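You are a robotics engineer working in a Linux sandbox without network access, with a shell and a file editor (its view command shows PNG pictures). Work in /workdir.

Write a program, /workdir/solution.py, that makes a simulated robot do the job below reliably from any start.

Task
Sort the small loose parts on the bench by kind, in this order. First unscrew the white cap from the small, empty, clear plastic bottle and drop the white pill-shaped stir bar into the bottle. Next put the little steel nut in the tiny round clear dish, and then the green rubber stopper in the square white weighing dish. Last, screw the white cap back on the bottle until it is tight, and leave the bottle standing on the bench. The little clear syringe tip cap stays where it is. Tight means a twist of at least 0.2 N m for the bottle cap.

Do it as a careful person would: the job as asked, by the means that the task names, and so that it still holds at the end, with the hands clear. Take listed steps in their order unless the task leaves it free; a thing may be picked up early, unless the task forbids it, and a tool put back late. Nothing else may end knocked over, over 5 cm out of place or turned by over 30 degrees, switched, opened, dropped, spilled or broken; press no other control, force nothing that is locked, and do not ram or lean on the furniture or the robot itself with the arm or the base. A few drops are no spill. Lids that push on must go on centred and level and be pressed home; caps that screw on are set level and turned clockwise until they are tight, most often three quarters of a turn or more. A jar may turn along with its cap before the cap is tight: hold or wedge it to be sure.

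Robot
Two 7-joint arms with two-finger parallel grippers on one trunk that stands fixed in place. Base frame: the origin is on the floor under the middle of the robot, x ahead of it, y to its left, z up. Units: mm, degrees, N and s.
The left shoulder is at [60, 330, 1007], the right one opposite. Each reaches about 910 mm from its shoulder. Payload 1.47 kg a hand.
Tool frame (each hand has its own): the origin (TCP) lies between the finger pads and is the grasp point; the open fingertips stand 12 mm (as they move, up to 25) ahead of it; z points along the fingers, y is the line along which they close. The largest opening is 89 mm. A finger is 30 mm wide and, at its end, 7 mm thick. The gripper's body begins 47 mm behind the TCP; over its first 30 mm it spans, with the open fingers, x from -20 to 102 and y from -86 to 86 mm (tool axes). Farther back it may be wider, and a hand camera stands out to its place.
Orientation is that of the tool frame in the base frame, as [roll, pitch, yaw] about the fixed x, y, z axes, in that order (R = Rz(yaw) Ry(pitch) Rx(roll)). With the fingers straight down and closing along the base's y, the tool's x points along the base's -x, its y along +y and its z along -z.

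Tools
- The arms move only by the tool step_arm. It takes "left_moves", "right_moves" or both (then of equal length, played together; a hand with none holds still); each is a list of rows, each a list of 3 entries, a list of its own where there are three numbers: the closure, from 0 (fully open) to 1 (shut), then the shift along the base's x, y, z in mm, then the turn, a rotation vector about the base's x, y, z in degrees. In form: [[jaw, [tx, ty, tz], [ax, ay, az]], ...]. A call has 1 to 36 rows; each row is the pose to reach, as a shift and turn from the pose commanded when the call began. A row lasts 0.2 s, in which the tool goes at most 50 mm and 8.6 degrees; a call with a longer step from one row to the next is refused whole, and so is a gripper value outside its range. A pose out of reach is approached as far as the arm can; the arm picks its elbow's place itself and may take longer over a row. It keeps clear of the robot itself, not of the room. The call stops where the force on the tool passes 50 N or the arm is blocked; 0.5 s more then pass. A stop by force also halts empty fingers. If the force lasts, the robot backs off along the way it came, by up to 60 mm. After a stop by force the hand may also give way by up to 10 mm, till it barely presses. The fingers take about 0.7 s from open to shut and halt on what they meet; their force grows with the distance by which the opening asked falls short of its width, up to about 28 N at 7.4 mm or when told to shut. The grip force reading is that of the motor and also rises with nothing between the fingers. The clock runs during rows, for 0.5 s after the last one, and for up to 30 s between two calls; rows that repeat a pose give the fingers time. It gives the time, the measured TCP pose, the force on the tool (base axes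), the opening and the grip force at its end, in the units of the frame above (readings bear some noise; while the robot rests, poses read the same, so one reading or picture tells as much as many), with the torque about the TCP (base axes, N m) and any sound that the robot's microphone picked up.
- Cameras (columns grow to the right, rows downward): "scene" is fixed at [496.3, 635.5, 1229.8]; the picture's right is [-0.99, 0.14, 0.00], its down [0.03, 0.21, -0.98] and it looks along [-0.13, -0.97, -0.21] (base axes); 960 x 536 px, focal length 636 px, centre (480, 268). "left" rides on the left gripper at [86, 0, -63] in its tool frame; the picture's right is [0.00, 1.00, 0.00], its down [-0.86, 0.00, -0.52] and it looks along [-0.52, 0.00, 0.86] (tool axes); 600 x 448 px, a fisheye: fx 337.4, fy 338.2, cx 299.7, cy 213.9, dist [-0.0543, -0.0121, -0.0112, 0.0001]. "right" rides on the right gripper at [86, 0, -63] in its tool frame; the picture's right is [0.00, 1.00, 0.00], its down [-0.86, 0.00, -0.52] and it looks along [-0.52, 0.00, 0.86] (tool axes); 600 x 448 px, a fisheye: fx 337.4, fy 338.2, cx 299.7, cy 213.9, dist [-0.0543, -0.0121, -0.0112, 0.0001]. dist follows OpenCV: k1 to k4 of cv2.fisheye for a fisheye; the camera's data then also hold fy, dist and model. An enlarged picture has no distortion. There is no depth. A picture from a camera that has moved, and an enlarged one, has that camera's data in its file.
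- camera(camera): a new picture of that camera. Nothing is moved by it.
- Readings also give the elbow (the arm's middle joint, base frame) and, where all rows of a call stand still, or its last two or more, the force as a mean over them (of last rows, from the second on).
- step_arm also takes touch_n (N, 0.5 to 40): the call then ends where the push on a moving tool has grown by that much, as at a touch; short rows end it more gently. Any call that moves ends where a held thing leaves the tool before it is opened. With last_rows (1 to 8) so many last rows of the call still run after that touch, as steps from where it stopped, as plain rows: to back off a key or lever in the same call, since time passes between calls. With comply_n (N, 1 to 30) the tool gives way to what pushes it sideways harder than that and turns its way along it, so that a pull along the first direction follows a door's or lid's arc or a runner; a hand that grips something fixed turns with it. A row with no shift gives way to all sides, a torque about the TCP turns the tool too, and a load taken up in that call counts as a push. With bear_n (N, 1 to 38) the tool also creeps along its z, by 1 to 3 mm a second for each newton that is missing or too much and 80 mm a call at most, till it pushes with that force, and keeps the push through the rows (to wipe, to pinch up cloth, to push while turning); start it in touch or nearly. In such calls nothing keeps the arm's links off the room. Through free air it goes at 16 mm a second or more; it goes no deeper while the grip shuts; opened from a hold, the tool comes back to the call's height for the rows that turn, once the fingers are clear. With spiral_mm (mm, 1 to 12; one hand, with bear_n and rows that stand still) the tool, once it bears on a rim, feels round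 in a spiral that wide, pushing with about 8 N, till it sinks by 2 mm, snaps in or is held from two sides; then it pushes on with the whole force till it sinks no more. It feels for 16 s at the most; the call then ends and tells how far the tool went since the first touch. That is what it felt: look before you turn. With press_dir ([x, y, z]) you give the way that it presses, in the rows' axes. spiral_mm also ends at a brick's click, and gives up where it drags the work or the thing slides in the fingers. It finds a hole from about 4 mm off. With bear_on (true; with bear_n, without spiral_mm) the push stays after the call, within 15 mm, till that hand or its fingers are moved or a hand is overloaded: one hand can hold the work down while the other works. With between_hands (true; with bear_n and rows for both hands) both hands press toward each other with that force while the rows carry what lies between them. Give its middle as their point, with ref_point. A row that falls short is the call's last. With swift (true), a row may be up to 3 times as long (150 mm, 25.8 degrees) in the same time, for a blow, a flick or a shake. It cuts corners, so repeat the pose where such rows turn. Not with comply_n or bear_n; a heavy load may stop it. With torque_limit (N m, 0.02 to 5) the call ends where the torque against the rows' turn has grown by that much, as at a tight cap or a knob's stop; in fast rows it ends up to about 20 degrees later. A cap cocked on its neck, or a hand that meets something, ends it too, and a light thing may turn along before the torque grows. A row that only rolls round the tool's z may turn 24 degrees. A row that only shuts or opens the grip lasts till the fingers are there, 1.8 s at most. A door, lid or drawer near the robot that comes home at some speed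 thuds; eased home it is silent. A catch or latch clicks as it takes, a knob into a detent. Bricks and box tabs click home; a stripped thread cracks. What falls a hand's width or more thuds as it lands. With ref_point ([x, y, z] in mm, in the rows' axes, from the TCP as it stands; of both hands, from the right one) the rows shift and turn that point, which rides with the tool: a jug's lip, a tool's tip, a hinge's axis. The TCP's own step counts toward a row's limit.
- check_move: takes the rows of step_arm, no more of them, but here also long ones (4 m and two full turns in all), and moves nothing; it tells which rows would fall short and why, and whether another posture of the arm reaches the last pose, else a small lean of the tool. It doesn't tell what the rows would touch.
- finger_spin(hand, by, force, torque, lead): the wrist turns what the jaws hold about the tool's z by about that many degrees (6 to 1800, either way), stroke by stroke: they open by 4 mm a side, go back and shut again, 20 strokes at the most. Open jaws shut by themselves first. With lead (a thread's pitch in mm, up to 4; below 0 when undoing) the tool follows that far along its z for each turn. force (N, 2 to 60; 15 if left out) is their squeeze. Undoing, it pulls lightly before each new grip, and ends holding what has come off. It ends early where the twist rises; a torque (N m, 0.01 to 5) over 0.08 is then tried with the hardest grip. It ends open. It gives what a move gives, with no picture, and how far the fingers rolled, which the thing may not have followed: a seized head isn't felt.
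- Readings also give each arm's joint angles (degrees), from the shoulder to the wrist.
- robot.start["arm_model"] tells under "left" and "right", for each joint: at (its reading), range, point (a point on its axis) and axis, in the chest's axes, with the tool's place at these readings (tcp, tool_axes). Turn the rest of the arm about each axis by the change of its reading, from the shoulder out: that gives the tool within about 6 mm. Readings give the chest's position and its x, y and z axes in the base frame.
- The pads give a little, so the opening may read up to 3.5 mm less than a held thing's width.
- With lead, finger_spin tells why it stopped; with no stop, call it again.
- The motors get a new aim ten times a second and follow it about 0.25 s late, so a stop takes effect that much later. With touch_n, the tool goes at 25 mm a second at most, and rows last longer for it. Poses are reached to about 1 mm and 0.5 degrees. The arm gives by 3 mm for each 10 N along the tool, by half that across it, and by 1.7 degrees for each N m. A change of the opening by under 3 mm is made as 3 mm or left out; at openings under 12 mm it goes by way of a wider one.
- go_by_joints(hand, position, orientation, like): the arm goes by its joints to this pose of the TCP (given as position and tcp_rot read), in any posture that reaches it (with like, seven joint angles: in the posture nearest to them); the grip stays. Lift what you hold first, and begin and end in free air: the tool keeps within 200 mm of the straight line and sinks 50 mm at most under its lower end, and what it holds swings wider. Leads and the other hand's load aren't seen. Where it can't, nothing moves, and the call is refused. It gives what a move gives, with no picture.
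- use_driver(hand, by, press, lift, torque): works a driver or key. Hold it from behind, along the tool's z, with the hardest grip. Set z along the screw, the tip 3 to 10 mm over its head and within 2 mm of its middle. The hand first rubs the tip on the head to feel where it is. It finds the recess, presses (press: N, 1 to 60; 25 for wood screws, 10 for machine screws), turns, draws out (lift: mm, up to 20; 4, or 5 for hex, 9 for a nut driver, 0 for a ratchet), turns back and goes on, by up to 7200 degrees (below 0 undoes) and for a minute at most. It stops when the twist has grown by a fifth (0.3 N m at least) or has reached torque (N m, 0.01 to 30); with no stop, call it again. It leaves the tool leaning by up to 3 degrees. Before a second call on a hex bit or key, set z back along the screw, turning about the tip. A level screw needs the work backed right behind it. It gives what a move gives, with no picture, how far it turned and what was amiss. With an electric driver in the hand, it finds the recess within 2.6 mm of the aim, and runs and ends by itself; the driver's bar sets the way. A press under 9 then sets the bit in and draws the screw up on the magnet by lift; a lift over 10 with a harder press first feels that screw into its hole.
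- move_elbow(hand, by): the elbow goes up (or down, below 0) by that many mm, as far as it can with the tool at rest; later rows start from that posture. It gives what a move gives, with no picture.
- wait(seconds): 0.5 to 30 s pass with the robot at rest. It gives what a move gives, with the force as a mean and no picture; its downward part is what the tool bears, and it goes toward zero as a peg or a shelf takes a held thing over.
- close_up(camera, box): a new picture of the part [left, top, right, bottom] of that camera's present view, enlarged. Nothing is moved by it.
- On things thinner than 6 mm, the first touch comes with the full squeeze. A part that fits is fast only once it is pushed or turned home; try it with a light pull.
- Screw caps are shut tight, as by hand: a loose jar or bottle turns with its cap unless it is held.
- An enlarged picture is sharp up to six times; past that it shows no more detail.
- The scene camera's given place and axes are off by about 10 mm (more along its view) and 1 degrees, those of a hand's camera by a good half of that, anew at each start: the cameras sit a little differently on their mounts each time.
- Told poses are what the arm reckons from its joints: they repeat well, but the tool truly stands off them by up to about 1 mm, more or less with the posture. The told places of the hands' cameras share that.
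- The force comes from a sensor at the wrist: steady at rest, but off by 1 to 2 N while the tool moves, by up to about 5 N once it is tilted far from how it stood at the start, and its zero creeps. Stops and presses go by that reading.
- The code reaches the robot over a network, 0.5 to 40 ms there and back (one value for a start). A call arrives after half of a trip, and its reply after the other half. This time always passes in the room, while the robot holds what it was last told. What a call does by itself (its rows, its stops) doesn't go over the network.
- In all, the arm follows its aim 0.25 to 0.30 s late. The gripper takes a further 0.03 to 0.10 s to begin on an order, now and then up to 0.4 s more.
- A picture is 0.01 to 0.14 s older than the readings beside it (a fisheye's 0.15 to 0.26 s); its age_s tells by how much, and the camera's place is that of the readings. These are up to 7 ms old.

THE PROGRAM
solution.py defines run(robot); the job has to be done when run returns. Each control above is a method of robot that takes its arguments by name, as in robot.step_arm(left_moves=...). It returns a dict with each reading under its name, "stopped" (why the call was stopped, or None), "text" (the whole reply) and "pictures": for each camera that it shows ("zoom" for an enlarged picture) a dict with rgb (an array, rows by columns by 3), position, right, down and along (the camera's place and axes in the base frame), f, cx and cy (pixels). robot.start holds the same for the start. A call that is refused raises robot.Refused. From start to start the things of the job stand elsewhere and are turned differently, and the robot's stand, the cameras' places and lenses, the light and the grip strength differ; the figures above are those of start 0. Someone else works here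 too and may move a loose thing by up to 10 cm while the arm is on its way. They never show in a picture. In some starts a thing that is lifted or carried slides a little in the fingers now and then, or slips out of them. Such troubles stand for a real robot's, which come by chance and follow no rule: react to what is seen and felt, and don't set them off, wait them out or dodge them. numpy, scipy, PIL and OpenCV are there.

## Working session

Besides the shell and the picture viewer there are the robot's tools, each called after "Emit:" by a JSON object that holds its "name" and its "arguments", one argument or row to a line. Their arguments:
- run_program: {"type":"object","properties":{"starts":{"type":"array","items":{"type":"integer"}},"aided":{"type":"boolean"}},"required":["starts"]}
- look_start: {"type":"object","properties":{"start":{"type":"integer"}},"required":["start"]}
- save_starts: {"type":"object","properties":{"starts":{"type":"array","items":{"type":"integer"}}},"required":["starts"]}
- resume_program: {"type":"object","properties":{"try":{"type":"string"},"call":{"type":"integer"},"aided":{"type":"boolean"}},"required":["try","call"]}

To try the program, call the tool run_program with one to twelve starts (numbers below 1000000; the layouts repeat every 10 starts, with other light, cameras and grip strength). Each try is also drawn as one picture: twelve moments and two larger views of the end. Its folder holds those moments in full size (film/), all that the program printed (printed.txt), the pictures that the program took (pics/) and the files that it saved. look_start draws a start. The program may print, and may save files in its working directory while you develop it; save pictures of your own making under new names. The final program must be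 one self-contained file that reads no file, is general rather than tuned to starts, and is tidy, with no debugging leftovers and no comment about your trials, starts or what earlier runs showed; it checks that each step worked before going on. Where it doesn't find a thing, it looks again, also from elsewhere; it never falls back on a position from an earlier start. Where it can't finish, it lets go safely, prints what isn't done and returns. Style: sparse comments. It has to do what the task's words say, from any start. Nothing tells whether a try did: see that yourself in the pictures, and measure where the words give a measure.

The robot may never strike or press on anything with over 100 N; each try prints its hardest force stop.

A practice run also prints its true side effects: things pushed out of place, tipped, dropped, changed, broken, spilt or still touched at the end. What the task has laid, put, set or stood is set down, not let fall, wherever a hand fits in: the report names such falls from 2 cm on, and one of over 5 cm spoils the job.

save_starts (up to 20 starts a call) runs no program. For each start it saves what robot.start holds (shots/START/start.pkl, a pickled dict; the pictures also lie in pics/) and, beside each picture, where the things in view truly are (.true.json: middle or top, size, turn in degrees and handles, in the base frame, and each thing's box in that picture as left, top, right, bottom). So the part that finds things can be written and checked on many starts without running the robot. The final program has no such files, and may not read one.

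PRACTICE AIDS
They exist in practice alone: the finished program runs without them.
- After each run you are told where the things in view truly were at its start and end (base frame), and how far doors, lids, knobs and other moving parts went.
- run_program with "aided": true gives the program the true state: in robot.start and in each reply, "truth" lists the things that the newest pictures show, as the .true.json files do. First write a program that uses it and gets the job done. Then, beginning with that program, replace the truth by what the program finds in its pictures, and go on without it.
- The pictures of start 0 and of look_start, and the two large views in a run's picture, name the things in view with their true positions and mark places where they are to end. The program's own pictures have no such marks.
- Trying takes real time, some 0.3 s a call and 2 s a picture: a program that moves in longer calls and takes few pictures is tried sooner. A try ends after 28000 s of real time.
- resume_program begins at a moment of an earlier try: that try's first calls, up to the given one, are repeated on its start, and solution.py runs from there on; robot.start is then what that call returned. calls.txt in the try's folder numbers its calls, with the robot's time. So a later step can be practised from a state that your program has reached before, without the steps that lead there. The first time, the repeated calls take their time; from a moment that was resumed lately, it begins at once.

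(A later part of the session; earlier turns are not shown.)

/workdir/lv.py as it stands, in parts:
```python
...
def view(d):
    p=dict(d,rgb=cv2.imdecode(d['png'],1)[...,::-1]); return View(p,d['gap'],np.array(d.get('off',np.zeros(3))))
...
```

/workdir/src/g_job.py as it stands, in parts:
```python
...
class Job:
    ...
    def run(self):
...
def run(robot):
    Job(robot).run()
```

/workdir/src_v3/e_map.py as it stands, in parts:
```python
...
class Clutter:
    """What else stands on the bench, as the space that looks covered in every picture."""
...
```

```bash
cd /workdir && cat src/f_plan.py src/z_debug.py
```

```text
def block(x, y, z):
    axes = [np.linspace(low, high, int((high - low) / 13) + 2) for low, high in (x, y, z)]
    return np.stack(np.meshgrid(*axes), -1).reshape(-1, 3)


def hand_points(gap):
    """Points over the gripper, its camera and the wrist, in tool axes."""
    tip, inner, knuckle = fingertip(gap), gap / 2, np.interp(gap, [0, 33, 89], [60, 68, 88])
    finger = np.concatenate([block((-15, 15), (inner, inner + 7), (tip - 11, tip)),
                             block((-15, 15), (inner, inner + 13), (tip - 40, tip - 11)),
                             block((-15, 15), (inner + 13, knuckle), (-50, -36))])
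    body = np.concatenate([block((-26, 36), (-51, 51), (-60, -47)), block((-26, 36), (-51, 51), (-140, -100)),
                           block((40, 114), (-13, 13), (-75, -62)), block((-59, -33), (-18, 18), (-117, -77))])
    wrist = [at(42 * unit(a), z) for a in range(0, 360, 40) for z in range(-280, -140, 25)]
    return np.concatenate([finger, finger * [1, -1, 1], body, wrist])


# Upright cylinders (radius, height) that each thing fills.
BULK = {"capped bottle": [(31, 82), (17, 112)], "bottle": [(31, 82), (12, 109)], "cap": [(17, 21)],
        "bar": [(10, 8)], "nut": [(6, 5)], "dish": [(22, 7)], "stopper": [(16, 36)], "tray": [(48, 26)]}

# middle, tips: heights of the grasp point and the fingertips; offsets: where along the tool's x the thing may lie;
# roll: the most sideways lean; pitches: the leans to choose from.
PITCHES, FLIP = range(-20, 33, 4), -28
Grip = namedtuple("Grip", "middle tips opening widths offsets roll pitches", defaults=((0,), 12, PITCHES))
GRIPS = {
    ("bar", "lying"): Grip(4, 0, 24, (6, 10), (-12,), 9),
    ("nut", "upright"): Grip(2.5, 0, 26, (3, 14), (0, -7, 7, -11, 11), 3),
    ("stopper", "upright"): Grip(30, 20, 44, (18, 29)),
    ("stopper", "inverted"): Grip(28, 17, 42, (12, 29)),
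    ("stopper", "lying"): Grip(12, 3, 44, (12, 29)),
    ("cap", "upright"): Grip(14, 6, 50, (30, 35), (0,), 0),
    ("cap", "inverted"): Grip(14, 1.5, 50, (30, 35), (-2,), 0, (FLIP,)),
    ("cap", "lying"): Grip(16.5, 1.5, 50, (30, 35), (-6,), 0, (FLIP, 0, 16)),
}

# middle, up, along: the thing's grasp point and axes in the tool frame; under: how far it reaches below that point;
# level: it was taken standing upright, with the fingers straight down.
Load = namedtuple("Load", "kind width middle up along under level")
Plan = namedtuple("Plan", "cost pose")


def least_height(axes, opening, floor):
    """The TCP's height at which the lowest corner of the fingers is `floor` over the bench."""
    return BENCH + floor + np.abs(axes[2]) @ [15, opening / 2 + 7, TIP]


def flips(axes):
    """Whether a grip leans so far back that what it holds can be set down a quarter turn over."""
    return axes[2, 0] < -0.45


class Bench:
    """What is believed to stand where, and the poses that keep clear of it."""

    def __init__(self):
        self.things, self.clutter = {}, None
        self.holding_arm = []  # the bulk of the left arm while it holds the bottle
        self.misses = []  # azimuths from which a grasp has just failed

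    def room(self, points, ignore=()):
        """Distance from each point to the nearest thing."""
        room = self.clutter.room(points)
        bulks = [(seen, *size, 26 * (kind == "tray"))
                 for kind, seen in self.things.items() if kind not in ignore for size in BULK[kind]]
        for seen, radius, height, flat in bulks + self.holding_arm:
            local = np.abs((points[..., :2] - seen.xy) @ np.column_stack([unit(seen.turn), unit(seen.turn + 90)]))
            outside = np.linalg.norm(np.maximum(0, local - flat), axis=-1) + 1.38 * flat - radius
            beside = np.maximum(outside, flat - local.max(-1))
            room = np.minimum(room, np.hypot(np.maximum(0, beside), np.maximum(0, points[..., 2] - BENCH - height)))
        return room

    def doubt(self, kind, point, eye):
        """How far the line of sight speaks against a sighting; the bottle's neck looks like other round things."""
        hidden = self.room(np.linspace(point, eye, 40)[1:20], [kind, "stopper"]).min() < 1
        at_rim = point + (eye - point) * (RIM - point[2]) / (eye[2] - point[2])
        neck = kind in ("cap", "dish") and "bottle" in self.things and apart(at_rim, self.things["bottle"].xy) < 16
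        return self.clutter.doubt(point[:2], kind) + 0.1 * hidden + neck

    def distance(self, kind, other):
        return apart(self.things[kind].xy, self.things[other].xy) if {kind, other} <= set(self.things) else np.inf

    def crowding(self, pose, points, ignore):
        """0 for a pose with room to spare, over 1 for one that may touch; low points weigh more."""
        placed = pose.position + points @ pose.axes.T
        tight = np.maximum(0, 1 - self.room(placed, ignore) / 22) ** 2
        return tight.max() + tight @ np.interp(placed[:, 2] - BENCH, [20, 60], [0.06, 0.01])

    def carry_height(self, hand, *stations):
        """The least height of the fingertips at which the load passes these (place, azimuth), if it is a low one."""
        bottom = hand.load.middle - hand.load.under * hand.load.up
        points = np.vstack([hand_points(hand.gap), bottom])
        for height in max(0, bottom[2] - TIP) + np.array([48, 85, 130]):
            poses = [hand.hover(xy, height, azimuth) for xy, azimuth in stations]
            way = hand.path(*poses, step=12)[len(hand.path(poses[0], step=12)) - 1:]
            if min(self.room(position + points @ axes.T).min() for position, axes in way) > 14:
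                return height
        return None

    def best_pose(self, hand, xy, opening, ignore, attitudes, plans_for):
        """The easiest and roomiest plan in reach, among these (azimuth, pitch, roll); `plans_for` takes tool axes."""
        outward, points, options = hand.outward(xy), hand_points(opening), []
        for azimuth, pitch, roll in attitudes:
            lean, inward = pitch * unit(azimuth) + roll * unit(azimuth + 90), abs(wrap(azimuth - outward))
            if inward < 158 and lean @ unit(outward) > -13:
                effort = 0.006 * abs(pitch) + 0.004 * max(0, -pitch) + 0.004 * abs(roll) ** 2 + 0.02 * abs(roll)
                effort += 0.0004 * abs(wrap(azimuth - hand.azimuth))
                effort += 0.0006 * max(0, inward - 90) + 0.3 * (inward > 145)
                options.append((effort, azimuth, lean))
        best = Plan(np.inf, None)
        for effort, azimuth, lean in sorted(options, key=lambda option: option[0]):
            if effort > best.cost:
                break
            for price, pose in plans_for(attitude(azimuth, lean)):
                if effort + price < best.cost and hand.reaches(pose):
                    cost = effort + price + self.crowding(pose, points, ignore)
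                    best = Plan(cost, pose) if cost < best.cost else best
        return best

    def grasp(self, hand, kind, near=None):
        """The pose to grip the thing from, with about the azimuth `near` if that is given."""
        seen = self.things[kind]
        grip = GRIPS[kind, seen.pose]

        def plans_for(axes):
            azimuth, height = azimuth_and_lean(axes)[0], least_height(axes, grip.opening, grip.tips)
            price = 0.5 * sum(abs(wrap(azimuth - miss)) < 25 for miss in self.misses)
            if kind == "cap" and seen.pose == "lying":
                price += 0.9 * (not flips(axes)) + 0.4 * (abs(wrap(azimuth - seen.turn)) > 90)
            elif kind == "cap":
                price += 0.6 * (axes[2, 2] > -0.999)
            for x in grip.offsets:
                depth = (BENCH + grip.middle - height - x * axes[2, 0]) / axes[2, 2]
                shallow = 0 if flips(axes) else max(0, depth - TIP + 0.7 * (grip.middle - grip.tips))
                pose = Pose(at(seen.xy - (axes @ [x, 0, depth])[:2], height), axes)
                if depth <= TIP:
                    yield Plan(price + 0.3 * shallow + 0.005 * abs(x - grip.offsets[0]), pose)

        if seen.pose == "lying":
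            azimuths = [a for a in (seen.turn, seen.turn + 180) if near is None or abs(wrap(a - near)) < 90]
        else:
            azimuths = range(0, 360, 10) if near is None else [near]
        attitudes = product(azimuths, grip.pitches, range(-grip.roll, grip.roll + 1, 3))
        ignore = [kind, "dish"] if self.distance(kind, "dish") < 22 else [kind]
        return self.best_pose(hand, seen.xy, grip.opening, ignore, attitudes, plans_for)

    def release(self, hand, xy, floor, tips, ignore, near=None):
        """The pose that stands the load on a floor of that height, as far as the fingertips' least height allows."""
        load = hand.load
        righting = load.kind == "cap" and not load.level

        @cache
        def next_flip(azimuth):
            pose = Pose(at(xy + 12 * unit(azimuth), BENCH + 31), attitude(azimuth, FLIP * unit(azimuth)))
            return self.crowding(pose, hand_points(50), ignore)

        def plans_for(axes):
            middle, tilt = axes @ load.middle, np.degrees(np.arccos(min(1, axes[2] @ load.up)))
            height = max(least_height(axes, load.width + 9, tips), BENCH + floor + load.under - middle[2])
            price = (0.1 if load.kind in ("cap", "stopper") else 0.003) * tilt
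            if righting:
                price += 0.5 * next_flip(round(azimuth_and_lean(axes)[0]))
            yield Plan(price, Pose(at(xy - middle[:2], height), axes))

        level = np.degrees(np.arctan2(load.up[0], -load.up[2]))
        azimuths = range(0, 360, 10) if near is None else [near]
        if righting:
            azimuths = hand.outward(xy) + np.array([-95, -85, -70, 70, 85, 95])
        attitudes = product(azimuths, [level, *PITCHES], range(-12, 13, 3))
        return self.best_pose(hand, xy, load.width + 14, ignore, attitudes, plans_for)

    def free_spot(self, near, hands, ignore=(), room=62):
        """Bare bench close to `near` that the hands reach from straight above."""
        places = Grid([self.clutter.front + 55, -450], [750, 450], 10.0).points().reshape(-1, 2)
        reach = np.max([np.linalg.norm(places - hand.shoulder[:2], axis=1) for hand in hands], axis=0)
        low, high = (self.room(np.column_stack([places, np.full(len(places), BENCH + h)]), ignore) for h in (4, 70))
        cost = 4 * np.maximum(0, room - low) + 3 * np.maximum(0, room + 23 - high)
        cost += 0.5 * np.linalg.norm(places - near, axis=1) + 0.25 * reach + 1000 * (reach > 635)
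        return places[np.argmin(cost)]

    def hold_poses(self, holder, turner, kind):
        """Poses for holding the bottle from the side, the roomiest first."""
        xy, points, plans = self.things[kind].xy, hand_points(FULL_GAP), []
        for swing in (*range(15, 61, 5), *range(-45, -14, 5)):
            heading = holder.outward(xy) + swing
            if abs(wrap(heading - turner.outward(xy))) < 110:
                pose = hold_pose(xy, heading)
                effort = 0.003 * abs(abs(swing) - 32) + 0.15 * (swing < 0)
                plans.append(Plan(effort + self.crowding(pose, points, [kind]), pose))
        return [plan.pose for plan in sorted(plans, key=lambda plan: plan.cost)]


def hold_pose(xy, heading):
    return Pose(at(xy - 8 * unit(heading), BENCH + 54), attitude(heading, 80 * unit(heading)))


# ---------- development only ----------
import pickle, time, traceback, functools
_LOG, _TXT, _TR, _CTX, _JOB, _CNT = [], [], {}, [], [], {}
_FAULT = {}
_N = {'capped bottle':'bottle cap','bottle':'plastic bottle','cap':'bottle cap','bar':'magnetic stir bar','nut':'steel nut','dish':'small clear dish','stopper':'rubber stopper','tray':'weighing dish'}
class _Spy:
    def __init__(self, r): self._r, self.start, self.Refused, self.clock = r, r.start, r.Refused, 0; self.note(r.start)
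    def note(self, rep):
        self.clock = rep.get('clock', self.clock)
        for t in rep.get('truth', []) or []:
            if t['name'] in _N.values() or t['name'] == 'syringe tip cap':
                o = _TR.get(t['name']); _TR[t['name']] = t
                if o and np.linalg.norm(np.subtract(o['centre'], t['centre'])) > 1.8: _TXT.append(f"        ~ {t['name']} {t['centre']} yaw {t['yaw']} tilt {t['tilt']}")
    def __getattr__(self, n):
        def f(**k):
            if n == 'step_arm' and _JOB:
                for hand in _JOB[0].hands:
                    rows = k.get(hand.name + '_moves')
                    if rows and hand.load and hand.pose.position[2] + max(r[1][2] for r in rows) > 965 and 'touch_n' not in k and len(rows) > 3 and rows[-1][1][2] > -20:
                        c = _CNT[hand.load.kind] = _CNT.get(hand.load.kind, 0) + 1
                        if c in _FAULT.get('drop', {}).get(hand.load.kind, ()) and ('set_down' in _CTX or 'over_bottle' in _CTX or _CTX[-1] == 'drop_bar'):
                            _TXT.append('!!! TEST drop ' + hand.load.kind)
                            m = max(2, len(rows) * 2 // 3); j = max(0, 1 - (hand.gap + 10) / 89)
                            k[hand.name + '_moves'] = [[j if m - 2 <= i < m + 1 else r[0], r[1], r[2]] for i, r in enumerate((rows[:m] + [rows[m - 1]] * 5))]
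                        elif c in _FAULT.get('drop', {}).get(hand.load.kind, ()): _CNT[hand.load.kind] -= 1
            rep = getattr(self._r, n)(**k)
            if n == 'wait': pass
            elif n == 'close_up':
                p = rep['pictures']['zoom']
                _LOG.append(dict({a: b for a, b in p.items() if a != 'rgb'}, png=cv2.imencode('.png', p['rgb'][..., ::-1])[1], h=k['camera'], gap=self.state[k['camera'] + '_finger_gap'], tag=_CTX[-1] if _CTX else '', ctx='/'.join(_CTX), clock=self.clock))
            else:
                for h in ('left', 'right'):
                    if h + '_moves' in k or k.get('hand') == h:
                        az, ln = azimuth_and_lean(Rotation.from_euler('xyz', rep[h + '_tcp_rot'], degrees=True).as_matrix())
                        ex = [l for l in rep['text'].split('\n') if l and not l.startswith(('left', 'right', 'chest', 'clock', 'stopped'))]
                        _TXT.append(f"    {self.n} t{rep['clock']} {n[:2]} {h[0]} {rep[h+'_position']} az{az:.0f} ln{np.linalg.norm(ln):.0f} g{rep[h+'_finger_gap']} F{rep[h+'_wrist_force']} Tz{rep[h+'_torque'][2]} {({a:b for a,b in k.items() if 'moves' not in a} or '') if n=='step_arm' else ''} {(rep['stopped'] or '')[:130]} {ex or ''}")
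            self.note(rep); self.n += 1
            for hand in _JOB[0].hands if _JOB and n == 'step_arm' else ():
                t = [t for t in rep.get('truth', []) if hand.load and t['name'] == _N[hand.load.kind]]
                if t and rep[hand.name + '_finger_gap'] > 2:
                    o = Rotation.from_euler('xyz', rep[hand.name + '_tcp_rot'], degrees=True).as_matrix().T @ (np.array(t[0]['centre']) - rep[hand.name + '_position'])
                    b = _CNT.setdefault(id(hand.load), [o, hand.load])
                    if np.linalg.norm(o - b[0]) > 1.9: _TXT.append(f'!!! SLID {hand.load.kind} {(o - b[0]).round(1)}'); b[0] = o
            if n == 'close_up': _LOG[-1]['truth'] = dict(_TR)
            return rep
        return f
    n = 1
def _wrap(name):
    f = getattr(Job, name)
    @functools.wraps(f)
    def g(self, *a, **k):
        lab = name + '(' + ','.join(x.name[0] if isinstance(x, Hand) else x for x in a if isinstance(x, (str, Hand))) + ')'
        if name not in ('sight', 'approach'): _TXT.append(lab)
        _CTX.append(name)
        if name in ('approach', 'hold_bottle'):
            q = self.bottle if name == 'hold_bottle' else a[1]
            if q in _FAULT.get('shift', ()) and q in self.things and ('shift', q) not in _CNT:
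                _CNT['shift', q] = 1; rs = np.random.RandomState(int(self.things[q].xy[0] * 100)); d = rs.uniform(50, 100) * unit(rs.uniform(0, 360))
                self.things[q] = self.things[q]._replace(xy=self.things[q].xy + d); _TXT.append(f'!!! TEST shift {q} {d.round()}')
        try:
            if name == 'sight': exp = self.things[a[1]].xy if len(a) < 4 else a[3]
            r = f(self, *a, **k)
            if name == 'sight':
                if a[1] == 'cap' and _FAULT.get('flip') and 'flip' not in _CNT and r is not None: self.things['cap'] = self.things['cap']._replace(pose='inverted')
                s = self.things.get(a[1]); t = _TR.get(_N[a[1]]); _LOG[-1].update(name=a[1], half=a[2], exp=exp, res=r, seen=tuple(s) if s else None, off=a[0].camera_offset)
                _TXT.append(f"  #{len(_LOG)-1} {lab} half {a[2]} -> " + ('NONE' if r is None else f"moved {r:.1f} score {s.score:.2f} {s.xy.round(1)} {s.pose} turn {s.turn:.0f}" + (f" err {(s.xy - t['centre'][:2]).round(1)}" if t else '')))
            if name == 'pick' and a[1] == 'cap': _CNT['flip'] = 1
            if name == 'survey':
                _TXT.append('  ' + ' '.join(f"{q}:{s.score:.2f}{s.xy.round()}/{self.leads[q][0].score if self.leads.get(q) else 0:.2f}" for q, s in self.things.items()) + f' front {self.bench.clutter.front} cam {self.left.camera_offset.round(1)} {self.right.camera_offset.round(1)}')
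            return r
        except Retry as e:
            if not getattr(e, 'seen', 0): e.seen = 1; _TXT.append(f'!!! {e}')
            raise
        finally: _CTX.pop()
    setattr(Job, name, g)
for _n in ('survey', 'sight', 'search', 'approach', 'pick', 'set_down', 'put', 'drop_bar', 'hold_bottle', 'over_bottle', 'unscrew', 'screw_on', 'recover', 'take_cap_off', 'seat_cap', 'tighten', 'let_go_safely'):
    if hasattr(Job, _n): _wrap(_n)
_ch = Bench.carry_height
def _c(self, hand, *st):
    h = _ch(self, hand, *st); _TXT.append(f'  carry{len(st)} {h}'); return h
Bench.carry_height = _c
_hc = has_changed
def has_changed(*a):
    r = _hc(*a); _TXT.append(f'  has_changed {r}' if r else '!!! unchanged'); return r
_init = Job.__init__
def _i(self, robot): _init(self, robot); robot.state = self.left.state; _JOB.append(self)
Job.__init__ = _i
_run = run
def run(robot):
    t0 = time.time()
    try: _run(_Spy(robot))
    except Exception as e: _TXT.append(traceback.format_exc()); print('EXC', repr(e)[:200])
    finally:
        _TXT.append(f'real {time.time()-t0:.0f}')
        open('trace.txt', 'w').write('\n'.join(_TXT) + '\n'); pickle.dump(dict(views=_LOG, truth=_TR), open('log.pkl', 'wb'))
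```

```bash
cd /workdir && cat src/g_job.py
```

```text
# The least score at which a sighting counts, and the height to look at.
SURE = {"capped bottle": (0.36, 100), "bottle": (0.34, 95), "cap": (0.36, 15), "bar": (0.44, 4), "nut": (0.38, 4),
        "dish": (0.38, 5), "tray": (0.54, 26), "stopper": (0.5, 20)}
# Heights of the floor and of the fingertips when letting go.
FLOORS = {"dish": (1, 8.5), "tray": (4, 8), None: (0, 1)}
INSIDE = {"bottle": 30, "dish": 15.5, "tray": 30}
FAR_LOOKS = [(520, 350, 300), (555, 210, 300), (520, 70, 300)]
NEAR_LOOKS = [(480, y, 210) for y in (440, 300, 160, 20)] + [(620, y, 210) for y in (20, 160, 300, 440)]
HOLD_JOINTS = {True: (50, 30, 12, 105, -125, 55, 140), False: (30, 36, -12, 104, 140, 61, -150)}
# Upright cylinders (distance behind the bottle, radius, height) that the holding arm fills.
HOLDING_ARM = [(40, 80, 75), (70, 30, 185), (110, 60, 120), (190, 55, 140), (270, 55, 160), (350, 60, 220)]
CAP_GRIP = BENCH + 122
STROKE = 60
TIGHT = 0.33  # N m, with a margin over what is asked


class Job:
    def __init__(self, robot):
        self.robot, state = robot, dict(robot.start)
        self.hands = self.left, self.right = [Hand(robot, state, name) for name in ("left", "right")]
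        self.bench, self.leads = Bench(), {}
        self.things = self.bench.things
        self.bottle = "capped bottle"
        self.heading = None  # of the left hand while it lies sideways for the bottle
        self.view, self.just_found, self.retrying = None, None, False

    # Looking

    def sweep(self, looks, calibrate=False):
        """Both cameras look straight down on the bench, each from several places."""
        views, fingers = [], {hand: [] for hand in self.hands}
        for x, y, height in looks:
            goals = [Pose(at([x, y - aside], BENCH + height), attitude(0, (25, 0))) for aside in (0, 420)]
            play({hand: hand.path(goal) + [goal] * 4 for hand, goal in zip(self.hands, goals)})
            for hand in self.hands:
                views.append(hand.picture(hand.centre - [0, 0.055 * hand.focal], 0.47 * hand.focal))
                if calibrate:
                    fingers[hand].append(hand.picture(hand.centre + [0, 0.1 * hand.focal], 0.6 * hand.focal))
        if calibrate:
            for hand in self.hands:
                hand.camera_offset += camera_offset(fingers[hand])
        return views

    def survey(self):
        play({hand: hand.path(Pose(at([380, 380 * hand.side], 1220), hand.aim.axes), hand.home) for hand in self.hands})
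        views = self.sweep(FAR_LOOKS, calibrate=True)
        clutter = Clutter(views)
        for kind in (self.bottle, "bar", "nut", "dish", "stopper", "tray"):
            self.leads[kind] = leads_in(views, kind, clutter, tumbled=False)
            if self.leads[kind] and self.leads[kind][0].score > SURE[kind][0] / 2:
                self.things[kind] = self.leads[kind].pop(0)
                clutter.forget(self.things[kind].xy, BULK[kind][0][0] * 1.3 + 10)
        self.bench.clutter = clutter

    def sight(self, hand, kind, half, around=None):
        """Looks for the thing near where it should be; returns how far from there it is, or None."""
        before = self.things.get(kind, Sighting(0, around))
        expected = before.xy if around is None else around
        least, height = SURE[kind]
        half += BULK[kind][0][0]
        self.view = hand.look(at(expected, BENCH + height), half)

        def merit(seen):
            likely = apart(seen.xy, expected) < 8 and kind in self.things
            return seen.score + 0.12 * likely - self.bench.doubt(kind, at(seen.xy, BENCH + height), self.view.eye)

        found = sightings(self.view, expected, half + 20, np.clip(half / 220, 0.4, 0.6), kind)
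        best = max(found, key=merit, default=None)
        if best is None or merit(best) < least:
            return None
        self.things[kind] = best._replace(turn=before.turn + wrap(best.turn - before.turn, 180))
        return apart(best.xy, expected)

    def watch(self, hand, xy, height, swing=0):
        """Brings the camera itself straight over the place, as nearly as the arm reaches."""
        azimuth = hand.outward(xy) + swing
        axes = attitude(azimuth, 25 * unit(azimuth))
        pose = Pose(at(xy, BENCH + height) - axes @ CAMERA_PLACE, axes)
        while not hand.reaches(pose):
            pose = Pose(pose.position - at(10 * unit(hand.outward(xy)), 0), axes)
        self.travel(hand, pose)

    def spot(self, kind, xy, height, half, swing=0):
        """Looks down on the place with the hand that is busy anyway, or else the nearer one."""
        hand = min(self.hands, key=lambda hand: apart(xy, hand.shoulder) - 300 * bool(hand.load) + 60 * hand.parked)
        self.watch(hand, xy, height, swing)
        return self.sight(hand, kind, half, xy) is not None

    def search(self, kind):
        """Looks from higher up and from other sides, then at the other likely places, then over the whole bench."""
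        self.let_go_of_bottle()
        last, self.just_found = self.things.pop(kind, None), kind
        looks = [(280, 60), (340, 190), (280, 150, 100), (280, 150, -100)]
        if last and any(self.spot(kind, last.xy, *look) for look in looks):
            return
        for looks in (None, FAR_LOOKS, NEAR_LOOKS):
            if looks:
                self.withdraw()
                self.leads[kind] = leads_in(self.sweep(looks), kind, self.bench.clutter)
            while self.leads.get(kind):
                if self.spot(kind, self.leads[kind].pop(0).xy, 280, 60):
                    return
        raise Failed(f"the {kind} is nowhere to be seen")

    def known(self, kind):
        return kind in self.things and self.things[kind].score > 0

    def locate(self, kind):
        if not self.known(kind):
            self.search(kind)

    def inspect(self, kind):
        if not (self.known(kind) and self.spot(kind, self.things[kind].xy, 280, 45)):
            self.search(kind)

    def confirm(self, hand, kind, half):
        """Checks that the thing is still in its place, unless it was only just seen from elsewhere."""
        moved, excused, self.just_found = self.sight(hand, kind, half), self.just_found == kind, None
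        if moved is None and not excused:
            self.search(kind)
            raise Retry(f"the {kind} was not seen in its place")
        if moved and moved > 12:
            raise Retry(f"the {kind} has moved")

    # Moving

    def route(self, hand, goal):
        """Up, across and down again; a load is carried no higher than it has to be."""
        stations = [(tips_of(end), azimuth_and_lean(end.axes)[0]) for end in (hand.aim, goal)]
        over_all = TRAVEL + 45 * (self.heading is not None)
        height = hand.load and self.bench.carry_height(hand, *stations) or over_all
        over = [hand.hover(tips, height, azimuth) for tips, azimuth in stations if tips[2] < BENCH + height - 5]
        return over + [goal]

    def park(self, hand):
        if not hand.parked:
            hand.move(*self.route(hand, hand.home))

    def withdraw(self):
        self.let_go_of_bottle()
        for hand in self.hands:
            self.park(hand)

    def travel(self, hand, pose, gap=None):
        if hand is self.left:
            self.let_go_of_bottle()
            self.park(self.right)
        elif self.heading is None:
            self.park(self.left)
        hand.move(*self.route(hand, pose), pose, gap=gap)

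    def bring(self, hand, xy, azimuth):
        """Carries the load low, and stops a little short so that the camera sees the place."""
        short = xy - 20 * unit(azimuth)
        height = self.bench.carry_height(hand, (short, azimuth))
        self.travel(hand, hand.hover(short, height, azimuth) if height else hand.hover(xy, TRAVEL, azimuth))

    def approach(self, hand, kind, plan, gap=None):
        """Comes to rest over the planned pose and looks; returns that pose, corrected."""
        if self.heading is not None and plan(None).cost > 0.8:
            self.let_go_of_bottle()
        for _ in range(3):
            pose, before = plan(None).pose, self.things[kind]
            if pose is None:
                break
            azimuth = azimuth_and_lean(pose.axes)[0]
            if hand.load:
                self.bring(hand, before.xy, azimuth)
            else:
                self.travel(hand, hand.hover(before.xy, TRAVEL, azimuth), gap=gap)
            self.confirm(hand, kind, 110)
            now = self.things[kind]
            turned = now.pose != before.pose or (now.pose == "lying" and abs(now.turn - before.turn) > 40)
            if not turned and (pose := plan(azimuth).pose):
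                return pose
        raise Retry(f"the {hand.name} hand finds no way to the {kind}")

    def touch_down(self, hand, kind, pose, grip):
        """Feels for the bench on either side of a flat thing."""
        hand.feel(raised(pose, -4), touch_n=2)
        on_dish = self.bench.distance(kind, "dish") < 24 or self.bench.distance(kind, "tray") < 35
        if hand.aim.position[2] > pose.position[2] + 3 + 7 * on_dish:
            raise Retry(f"the fingers landed on something beside the {kind}")
        if abs(pose.axes[2, 1]) > 0.03:
            hand.feel(raised(hand.aim, 1), gap=grip.widths[1] + 3, settle=2)
            hand.feel(raised(hand.aim, -6), touch_n=2)
        hand.move(raised(hand.aim, 0.4))

    def pick(self, hand, kind):
        plan = partial(self.bench.grasp, hand, kind)
        pose = self.approach(hand, kind, plan, GRIPS[kind, self.things[kind].pose].opening)
        seen = self.things[kind]
        grip = GRIPS[kind, seen.pose]
        if kind != "cap" or seen.pose == "upright":
            hand.move(raised(pose, 50), touch_n=8)
            moved = self.sight(hand, kind, 30)
            if moved is None or self.things[kind].pose != seen.pose:
                self.things[kind] = seen
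            elif moved > 12 or not (pose := plan(hand.azimuth).pose):
                raise Retry(f"the {kind} has moved")
        seen = self.things[kind]
        hand.move(raised(pose, 35), gap=grip.opening, touch_n=8)
        self.bench.misses.append(hand.azimuth)
        if grip.tips:
            hand.move(pose, touch_n=3)
        else:
            self.touch_down(hand, kind, pose, grip)
        hand.set_gap(0)
        if not grip.widths[0] < hand.gap < grip.widths[1]:
            raise Retry(f"the fingers missed the {kind}")
        position, axes = hand.aim
        middle = axes.T @ (at(seen.xy, BENCH + grip.middle) - position) * [1, 0, 1]
        up, under = UP, grip.middle
        if flips(axes):
            up, under = at(unit(hand.azimuth), 0), 16.5 if seen.pose == "inverted" else 10.5
        level = seen.pose == "upright" and axes[2, 2] < -0.999
        hand.load = Load(kind, hand.gap, middle, axes.T @ up, axes.T @ at(unit(seen.turn), 0), under, level)
        self.bench.misses = []
        del self.things[kind]

    def set_down(self, hand, target, xy=None):
        """Lowers the load into a dish or onto the bench, and lets go."""
        load, (floor, tips) = hand.load, FLOORS[target]

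        def plan(near):
            return self.bench.release(hand, self.things[target].xy if target else xy, floor, tips, [target], near)

        if target:
            pose = self.approach(hand, target, plan)
        elif pose := plan(None).pose:
            self.travel(hand, raised(pose, 70))
        else:
            raise Retry(f"there is no room for the {load.kind}")
        height = pose.position[2]
        hand.move(raised(pose, min(60, hand.aim.position[2] - height)), raised(pose, 18), step=35)
        hand.feel(raised(pose, max(-4, least_height(pose.axes, load.width + 9, tips) - height)), touch_n=2)
        if hand.aim.position[2] > height + 12:
            raise Retry(f"something is in the way of the {load.kind}")
        xy = (hand.aim.position + hand.aim.axes @ load.middle)[:2]
        self.things[load.kind] = Sighting(1, xy, hand.azimuth, "lying" if load.kind == "bar" else "upright")
        hand.set_gap(max(load.width + 9, 20))
        hand.move(raised(hand.aim, 12), raised(hand.aim, 65), step=12)

    def lay_aside(self, hand, *others):
        """Sets the load down on bare bench, where the other hands reach it too."""
        room = 120 if hand.load.kind == "cap" and not hand.load.level else 62
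        self.set_down(hand, None, self.bench.free_spot(tips_of(hand.aim)[:2], [hand, *others], room=room))

    # The parts

    def carrier(self, kind, target):
        """The hand that holds the thing already, or else the one best placed to fetch it."""
        for hand in self.hands:
            if hand.load and hand.load.kind == kind:
                return hand
        self.locate(kind)
        hand = min(self.hands, key=lambda hand: self.bench.grasp(hand, kind).cost + self.strain(hand, kind, target))
        self.pick(hand, kind)
        return hand

    def strain(self, hand, kind, target):
        """How hard it is for the hand to bring the thing to the target; from 2 on it cannot."""
        if kind == "cap":
            return 3.0 * (hand is self.left)
        distance = apart(self.things[target].xy, hand.shoulder)
        return 2.0 if distance > (830 if target == "bottle" else 775) else max(0, distance - 620) / 400

    def fetch(self, kind, target):
        """Returns a hand that holds the thing; it goes by way of the bench to change hands or be righted."""
        self.locate(target)
        for _ in range(8):
            hand = self.carrier(kind, target)
            if self.strain(hand, kind, target) < 2 and (kind != "cap" or hand.load.level):
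                return hand
            self.let_go_of_bottle()
            self.lay_aside(hand, *([self.right] if kind == "cap" else self.hands))
        raise Failed(f"the {kind} cannot be brought to the {target}")

    def lies_in(self, kind, target):
        self.inspect(kind)
        self.inspect(target)
        return self.bench.distance(kind, target) < INSIDE[target]

    def already_in(self, kind, target):
        return self.retrying and not any(hand.load for hand in self.hands) and self.lies_in(kind, target)

    def put(self, kind, target):
        if self.already_in(kind, target):
            return
        self.set_down(self.fetch(kind, target), target)
        if not self.lies_in(kind, target):
            raise Retry(f"the {kind} is not in the {target}")

    def drop_bar(self):
        """Tips the bar's end into the neck and lets go; the bottle's floor must look different afterwards."""
        if self.already_in("bar", "bottle"):
            return
        hand = self.fetch("bar", "bottle")
        self.watch(hand, self.things["bottle"].xy, 280)
        self.confirm(hand, "bottle", 50)
        xy, watching, empty = self.things["bottle"].xy, hand.aim, self.view
        along = hand.load.along * -np.sign(hand.load.along[0])
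        heading = hand.outward(xy)
        axes = attitude(heading, np.clip(65 - np.degrees(np.arcsin(along[2])), 45, 80) * unit(heading))
        in_neck = Pose(at(xy, RIM + 0.5) - axes @ (hand.load.middle + 8 * along), axes)
        hand.move(raised(in_neck, 45), raised(in_neck, 16))
        hand.feel(in_neck, touch_n=2)
        if hand.aim.position[2] > in_neck.position[2] + 4:
            hand.move(raised(hand.aim, 60))
            self.lay_aside(hand)
            raise Retry("the bar met the rim")
        self.things["bar"] = Sighting(0, xy)
        hand.set_gap(22)
        hand.move(raised(hand.aim, 50), watching)
        moved = self.sight(hand, "bottle", 50)
        arrived = moved is not None and moved < 5 and has_changed(empty, self.view, xy)
        if not (arrived or self.lies_in("bar", "bottle")):
            raise Retry("the bar fell beside the bottle")

    # The bottle and its cap

    @property
    def capped(self):
        return self.bottle == "capped bottle"

    def note_cap(self, on):
        seen = self.things.pop(self.bottle)
        self.bottle = "capped bottle" if on else "bottle"
        self.things[self.bottle] = seen

    def lie_sideways(self):
        """Turns the left hand nearly flat, high over the place from which it will hold the bottle."""
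        left = self.left
        self.travel(left, left.hover((tips_of(left.aim)[:2] + [400, 150]) / 2, 230, -60), gap=FULL_GAP)
        for pose in self.bench.hold_poses(left, self.right, self.bottle):
            heading = azimuth_and_lean(pose.axes)[0]
            with suppress(self.robot.Refused):
                left.change_posture(raised(pose, 190), HOLD_JOINTS[wrap(heading - left.outward(pose.position)) > 0])
                self.heading = heading
                return pose
        raise Failed("the left hand cannot get at the bottle")

    def hold_bottle(self):
        """The left hand comes down beside the bottle, grips its body and brings it into the right hand's reach."""
        left, kind = self.left, self.bottle
        if self.bench.holding_arm:
            return
        self.let_go_of_bottle()
        self.locate(kind)
        left.move(raised(self.lie_sideways(), 125))
        self.confirm(left, kind, 40)
        xy, heading = self.things[kind].xy, self.heading
        left.move(raised(hold_pose(xy, heading), 100))
        left.move(hold_pose(xy, heading), touch_n=5)
        left.set_gap(0)
        if not 55 < left.gap < 64:
            raise Retry("the left hand missed the bottle")
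        if not self.right.reaches(Pose(at(xy, CAP_GRIP + 30), attitude(0))):
            xy = self.bench.free_spot(xy, [self.right], [kind], 70)
            left.move(raised(left.aim, 45), raised(hold_pose(xy, heading), 45), step=20)
            left.feel(raised(hold_pose(xy, heading), -3), touch_n=2)
            self.things[kind] = Sighting(1, xy)
        self.bench.holding_arm = [(Sighting(1, xy - back * unit(heading)), *size, 0) for back, *size in HOLDING_ARM]

    def let_go_of_bottle(self):
        if self.heading is not None:
            self.park(self.right)
            self.bench.holding_arm = []
            self.left.set_gap(FULL_GAP)
            self.left.feel(Pose(at(self.left.aim.position, BENCH + 244), self.left.aim.axes), step=30)
            self.left.stand_up()
            self.heading = None

    def over_bottle(self, azimuth, gap=None):
        """Brings the right hand over the held bottle; returns the bottle's axis."""
        held = self.things[self.bottle]
        self.travel(self.right, self.right.hover(held.xy, TRAVEL + 15 * (not self.capped), azimuth), gap=gap)
        moved = self.sight(self.right, self.bottle, 12)
        if moved is None or moved > 7:
            self.things[self.bottle] = held
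        return self.things[self.bottle].xy

    def regrip(self, xy, height, azimuth):
        right = self.right
        right.set_gap(44)
        right.move(Pose(at(xy, height), right.aim.axes), Pose(at(xy, height), attitude(azimuth)))
        right.set_gap(0)
        if 17 < right.gap < 28:
            self.note_cap(on=False)
            self.things.setdefault("cap", Sighting(0, xy))
            raise Retry("the neck is bare")
        if not 30 < right.gap < 35:
            raise Retry("the fingers missed the cap")

    def take_cap_off(self):
        right = self.right
        self.hold_bottle()
        first, last = self.heading - STROKE / 2, self.heading + STROKE / 2
        xy = self.over_bottle(first, 48)
        right.move(Pose(at(xy, CAP_GRIP), attitude(first)), touch_n=4)
        for stroke in range(14):
            height = CAP_GRIP + 0.5 * min(stroke, 6)
            self.regrip(xy, height, first)
            right.move(Pose(at(xy, height + 0.5), attitude(last)))
            if stroke >= 5 and stroke % 2 and not right.feel(raised(right.aim, 24), touch_n=4) and right.gap > 30:
                self.note_cap(on=False)
                right.load = Load("cap", right.gap, np.array([0, 0, 17.0]), -UP, np.array([1.0, 0, 0]), 14, True)
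                return
        raise Failed("the cap does not come off")

    def unscrew(self):
        if self.capped:
            self.take_cap_off()
        if self.right.load:
            self.lay_aside(self.right)
        self.let_go_of_bottle()
        self.locate("cap")

    def seat_cap(self):
        """Sets the cap on the neck; returns the place of their axis."""
        right = self.right
        self.hold_bottle()
        self.fetch("cap", "bottle")
        self.hold_bottle()
        azimuth, load = self.heading + STROKE / 2, right.load
        axes = attitude(azimuth)
        xy = self.over_bottle(azimuth) - (axes @ load.middle)[:2]
        seated = Pose(at(xy, RIM - 14.5 + load.under + load.middle[2]), axes)

        def on_rim():
            return right.aim.position[2] > seated.position[2] + 9

        right.move(raised(seated, 28), step=20)
        right.feel(raised(seated, -3), touch_n=3)
        if on_rim():
            right.feel(right.aim, settle=9, bear_n=8)
        if on_rim() and not right.feel(right.aim, settle=2, bear_n=6, spiral_mm=5):
            right.move(Pose(at(xy, right.aim.position[2]), axes))
        if on_rim():
            raise Retry("the cap does not sit on the neck")
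        self.note_cap(on=True)
        return (right.aim.position + axes @ load.middle)[:2]

    def tighten(self, last):
        """Turns on in small steps as far as this grip goes; tells whether the cap is tight."""
        right, slack = self.right, self.right.twist
        while wrap(right.azimuth - last) > 1:
            right.move(Pose(right.aim.position, attitude(right.azimuth - 2)), settle=1)
            if right.twist - slack > TIGHT:
                return True
        return False

    def screw_on(self):
        right = self.right
        if self.capped:
            self.take_cap_off()
        xy = self.seat_cap()
        first, last = self.heading + STROKE / 2, self.heading - STROKE / 2
        turned, snug, tight = 0, False, False
        while not tight:
            if turned > 700:
                raise Retry("the thread does not take")
            self.regrip(xy, CAP_GRIP + max(0, 2.5 - turned / 120), first)
            if snug:
                tight = self.tighten(last)
            else:
                snug = bool(right.feel(Pose(right.aim.position, attitude(last)), bear_n=4, torque_limit=0.15))
            turned += wrap(first - right.azimuth)
        if turned < 150:
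            raise Retry("the cap is cocked")
        right.set_gap(50)
        right.move(raised(right.aim, 30))

    def leave_bottle(self):
        self.let_go_of_bottle()
        self.inspect(self.bottle)
        self.withdraw()

    # The whole job

    def recover(self):
        """Opens and lifts the hands after a mishap, and notes where a lost load may lie."""
        for hand in (self.right, self.left):
            if hand.dropped:
                self.things[hand.load.kind] = Sighting(0, tips_of(hand.aim)[:2])
                if hand.load.kind == "cap" and self.bench.holding_arm and self.bench.distance("cap", "bottle") < 45:
                    self.note_cap(on=True)  # it may have fallen onto the neck, so feel there first
                hand.load = None
            if hand is self.left and self.heading is not None:
                continue
            if not hand.load and hand.jaw == 1:
                hand.set_gap(max(hand.gap + 9, 24))
            if tips_of(hand.aim)[2] < BENCH + TRAVEL - 5:
                hand.feel(raised(hand.aim, 30), hand.hover(tips_of(hand.aim), TRAVEL, hand.azimuth), step=25)
            if hand.cramped:
                hand.stand_up()

    def attempt(self, step, tries=8):
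        for number in range(tries):
            try:
                self.retrying = number > 0
                if self.retrying:
                    self.recover()
                return step()
            except (Retry, self.robot.Refused) as mishap:
                print(f"{mishap}; trying again")
        raise Failed("too many tries")

    def let_go_safely(self):
        with suppress(Retry, self.robot.Refused):
            self.recover()
        for hand in self.hands:
            with suppress(Failed):
                self.attempt(lambda hand=hand: hand.load and self.lay_aside(hand), 3)
        with suppress(Failed):
            self.attempt(self.withdraw, 3)

    def run(self):
        undone = {"look over the bench": self.survey,
                  "unscrew the cap and lay it aside": self.unscrew,
                  "drop the stir bar into the bottle": self.drop_bar,
                  "put the nut in the clear dish": partial(self.put, "nut", "dish"),
                  "put the stopper in the weighing dish": partial(self.put, "stopper", "tray"),
                  "screw the cap back on": self.screw_on,
                  "leave the bottle standing": self.leave_bottle}
        for words, step in list(undone.items()):
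            try:
                self.attempt(step)
                del undone[words]
            except Failed as reason:
                print(f"Could not {words}: {reason}.")
                self.let_go_safely()
                if step == self.survey or (step == self.unscrew and self.capped):
                    break
        print(f"Not done: {'; '.join(undone)}." if undone else "All done.")


def run(robot):
    Job(robot).run()
```

```bash
cd /workdir && ls runs/032_start231 runs/032_start231/film && cat lv.py && cat runs/032_start231/calls.txt | sed -n 60,110p | cut -c1-150
```

```text
runs/032_start231:
calls.txt
film
film.png
log.pkl
pics
printed.txt
solution.py
trace.txt

runs/032_start231/film:
00_0s.png
01_39s.png
02_59s.png
03_82s.png
04_101s.png
05_119s.png
06_140s.png
07_173s.png
08_206s.png
09_257s.png
10_303s.png
11_339s.png
# lv.py out cols width run:idx ... : montage of logged views, with found (red) and true (green) outlines
import sys,pickle,cv2,numpy as np
import importlib.util
ns={}; exec(''.join(open(f'/workdir/src/{p}.py').read() for p in 'a_head b_hand c_view d_find e_map f_plan'.split()),ns); globals().update({k:v for k,v in ns.items() if not k.startswith('__')})
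N={'capped bottle':'bottle cap','capped':'bottle cap','bottle':'plastic bottle','cap':'bottle cap','bar':'magnetic stir bar','nut':'steel nut','dish':'small clear dish','stopper':'rubber stopper','tray':'weighing dish'}
_c={}
def log(run):
    if run not in _c: _c[run]=pickle.load(open(f'/workdir/runs/{run}/log.pkl','rb'))
    return _c[run]
def view(d):
    p=dict(d,rgb=cv2.imdecode(d['png'],1)[...,::-1]); return View(p,d['gap'],np.array(d.get('off',np.zeros(3))))
def draw(d,marks=True):
    v=view(d); im=cv2.imdecode(d['png'],1).copy(); k=d.get('name')
    if k and k!='stopper' and marks:
        t=d['truth'].get(N[k]); L=[]
        if t: L.append((t['centre'][:2],t['yaw'],(0,200,0)))
        if d.get('res') is not None: L.append((d['seen'][1],d['seen'][2],(0,0,255)))
        for xy,a,col in L:
            ps=d['seen'][3] if d.get('res') is not None else 'lying' if k=='bar' else 'upright'; ray=at(xy,900)-v.eye
            for h,f,w in SHAPES[k,ps].outlines:
                p=f(complex(*ray[:2])/ray[2]/np.exp(1j*np.radians(a)))[0]; q=p[::25]*np.exp(1j*np.radians(a))
                for u in v.project(np.column_stack([xy[0]+q.real,xy[1]+q.imag,np.full(len(q),900+h)])): cv2.circle(im,tuple(int(x) for x in np.clip(u,-9999,9999)),1,col,-1)
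    return im
def montage(out,ims,cols,w):
    ims=[cv2.resize(i,(w,w),interpolation=cv2.INTER_AREA) for i in ims]
    while len(ims)%cols: ims.append(np.zeros_like(ims[0]))
    cv2.imwrite(f'/workdir/v/{out}.png',np.vstack([np.hstack(ims[i:i+cols]) for i in range(0,len(ims),cols)]))
if __name__=='__main__':
    out,cols,w=sys.argv[1],int(sys.argv[2]),int(sys.argv[3]); ims=[]
    for a in sys.argv[4:]:
        run,ix=a.split(':'); run=run.replace('_','_start')
        for i in ix.split(','):
            im=draw(log(run)['views'][int(i)],not out.endswith('raw')); cv2.putText(im,f'{a.split(":")[0]}:{i}',(5,25),0,0.8,(255,0,0),2); ims.append(im)
    montage(out,ims,cols,w)
60 106.7 s step_arm
61 108.1 s step_arm
62 110.0 s step_arm
63 112.8 s go_by_joints
64 115.1 s step_arm
65 119.2 s step_arm
66 120.2 s wait
67 120.2 s close_up
68 125.6 s step_arm
69 126.6 s wait
70 126.6 s close_up
71 128.1 s step_arm
72 130.3 s step_arm
73 131.1 s step_arm
74 132.2 s step_arm
75 135.7 s step_arm
76 136.7 s wait
77 136.7 s close_up
78 139.1 s step_arm
79 140.2 s step_arm
80 141.4 s step_arm
81 143.8 s step_arm
82 144.8 s wait
83 144.8 s close_up
84 151.4 s step_arm
85 158.3 s step_arm
86 159.3 s wait
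87 159.3 s close_up
88 164.6 s step_arm
89 165.6 s wait
90 165.6 s close_up
91 166.9 s step_arm
92 169.3 s step_arm
93 170.4 s step_arm
94 171.4 s step_arm
95 172.1 s step_arm
96 173.3 s step_arm
97 177.8 s step_arm
98 182.3 s step_arm
99 183.3 s wait
100 183.3 s close_up
101 184.6 s step_arm
102 185.9 s step_arm
103 187.0 s step_arm
104 188.8 s step_arm
105 192.5 s step_arm
106 195.6 s step_arm
107 196.6 s wait
108 196.7 s close_up
109 197.8 s step_arm
110 198.8 s wait
```

View /workdir/runs/032_start231/film.png

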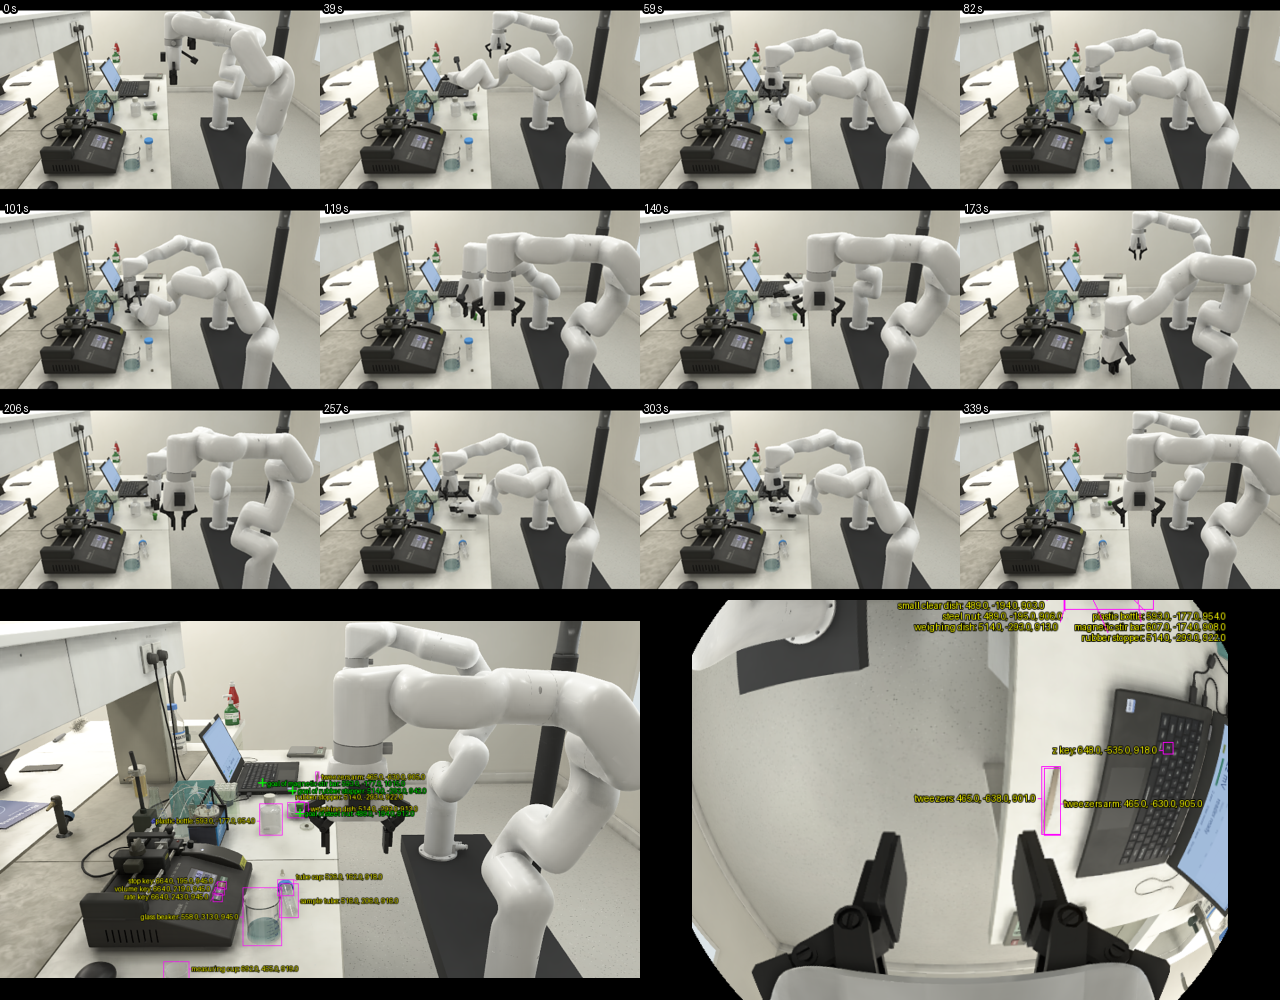

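```bash
cd /workdir && cat > t18.py <<'EOF'
# t18.py run... : rebuild the clutter map from the survey views and draw it
import sys; from lv import *
def survey_views(run):
    L=log(run)['views']; offs={}
    for d in L:
        if 'off' in d: offs.setdefault(d['h'],d['off'])
    return [view(dict(d,off=offs.get(d['h'],np.zeros(3)))) for d in L[:12:2]]
def pic(c):
    h=c.height; im=cv2.applyColorMap(np.clip(h*255/136,0,255).astype(np.uint8),cv2.COLORMAP_JET); im[h==0]=255
    return cv2.resize(im[::-1,::-1],None,fx=3,fy=3,interpolation=cv2.INTER_NEAREST)
if __name__=='__main__':
    ims=[]
    for r in sys.argv[1:]:
        c=Clutter(survey_views(r.replace('_','_start'))); im=pic(c); cv2.putText(im,r,(5,25),0,0.8,(0,0,0),2); ims.append(im[100:])
    cv2.imwrite('v/a.png',np.vstack(ims))
EOF
python3 t18.py 032_231 027_211 022_201
```

```text
(no output)
```

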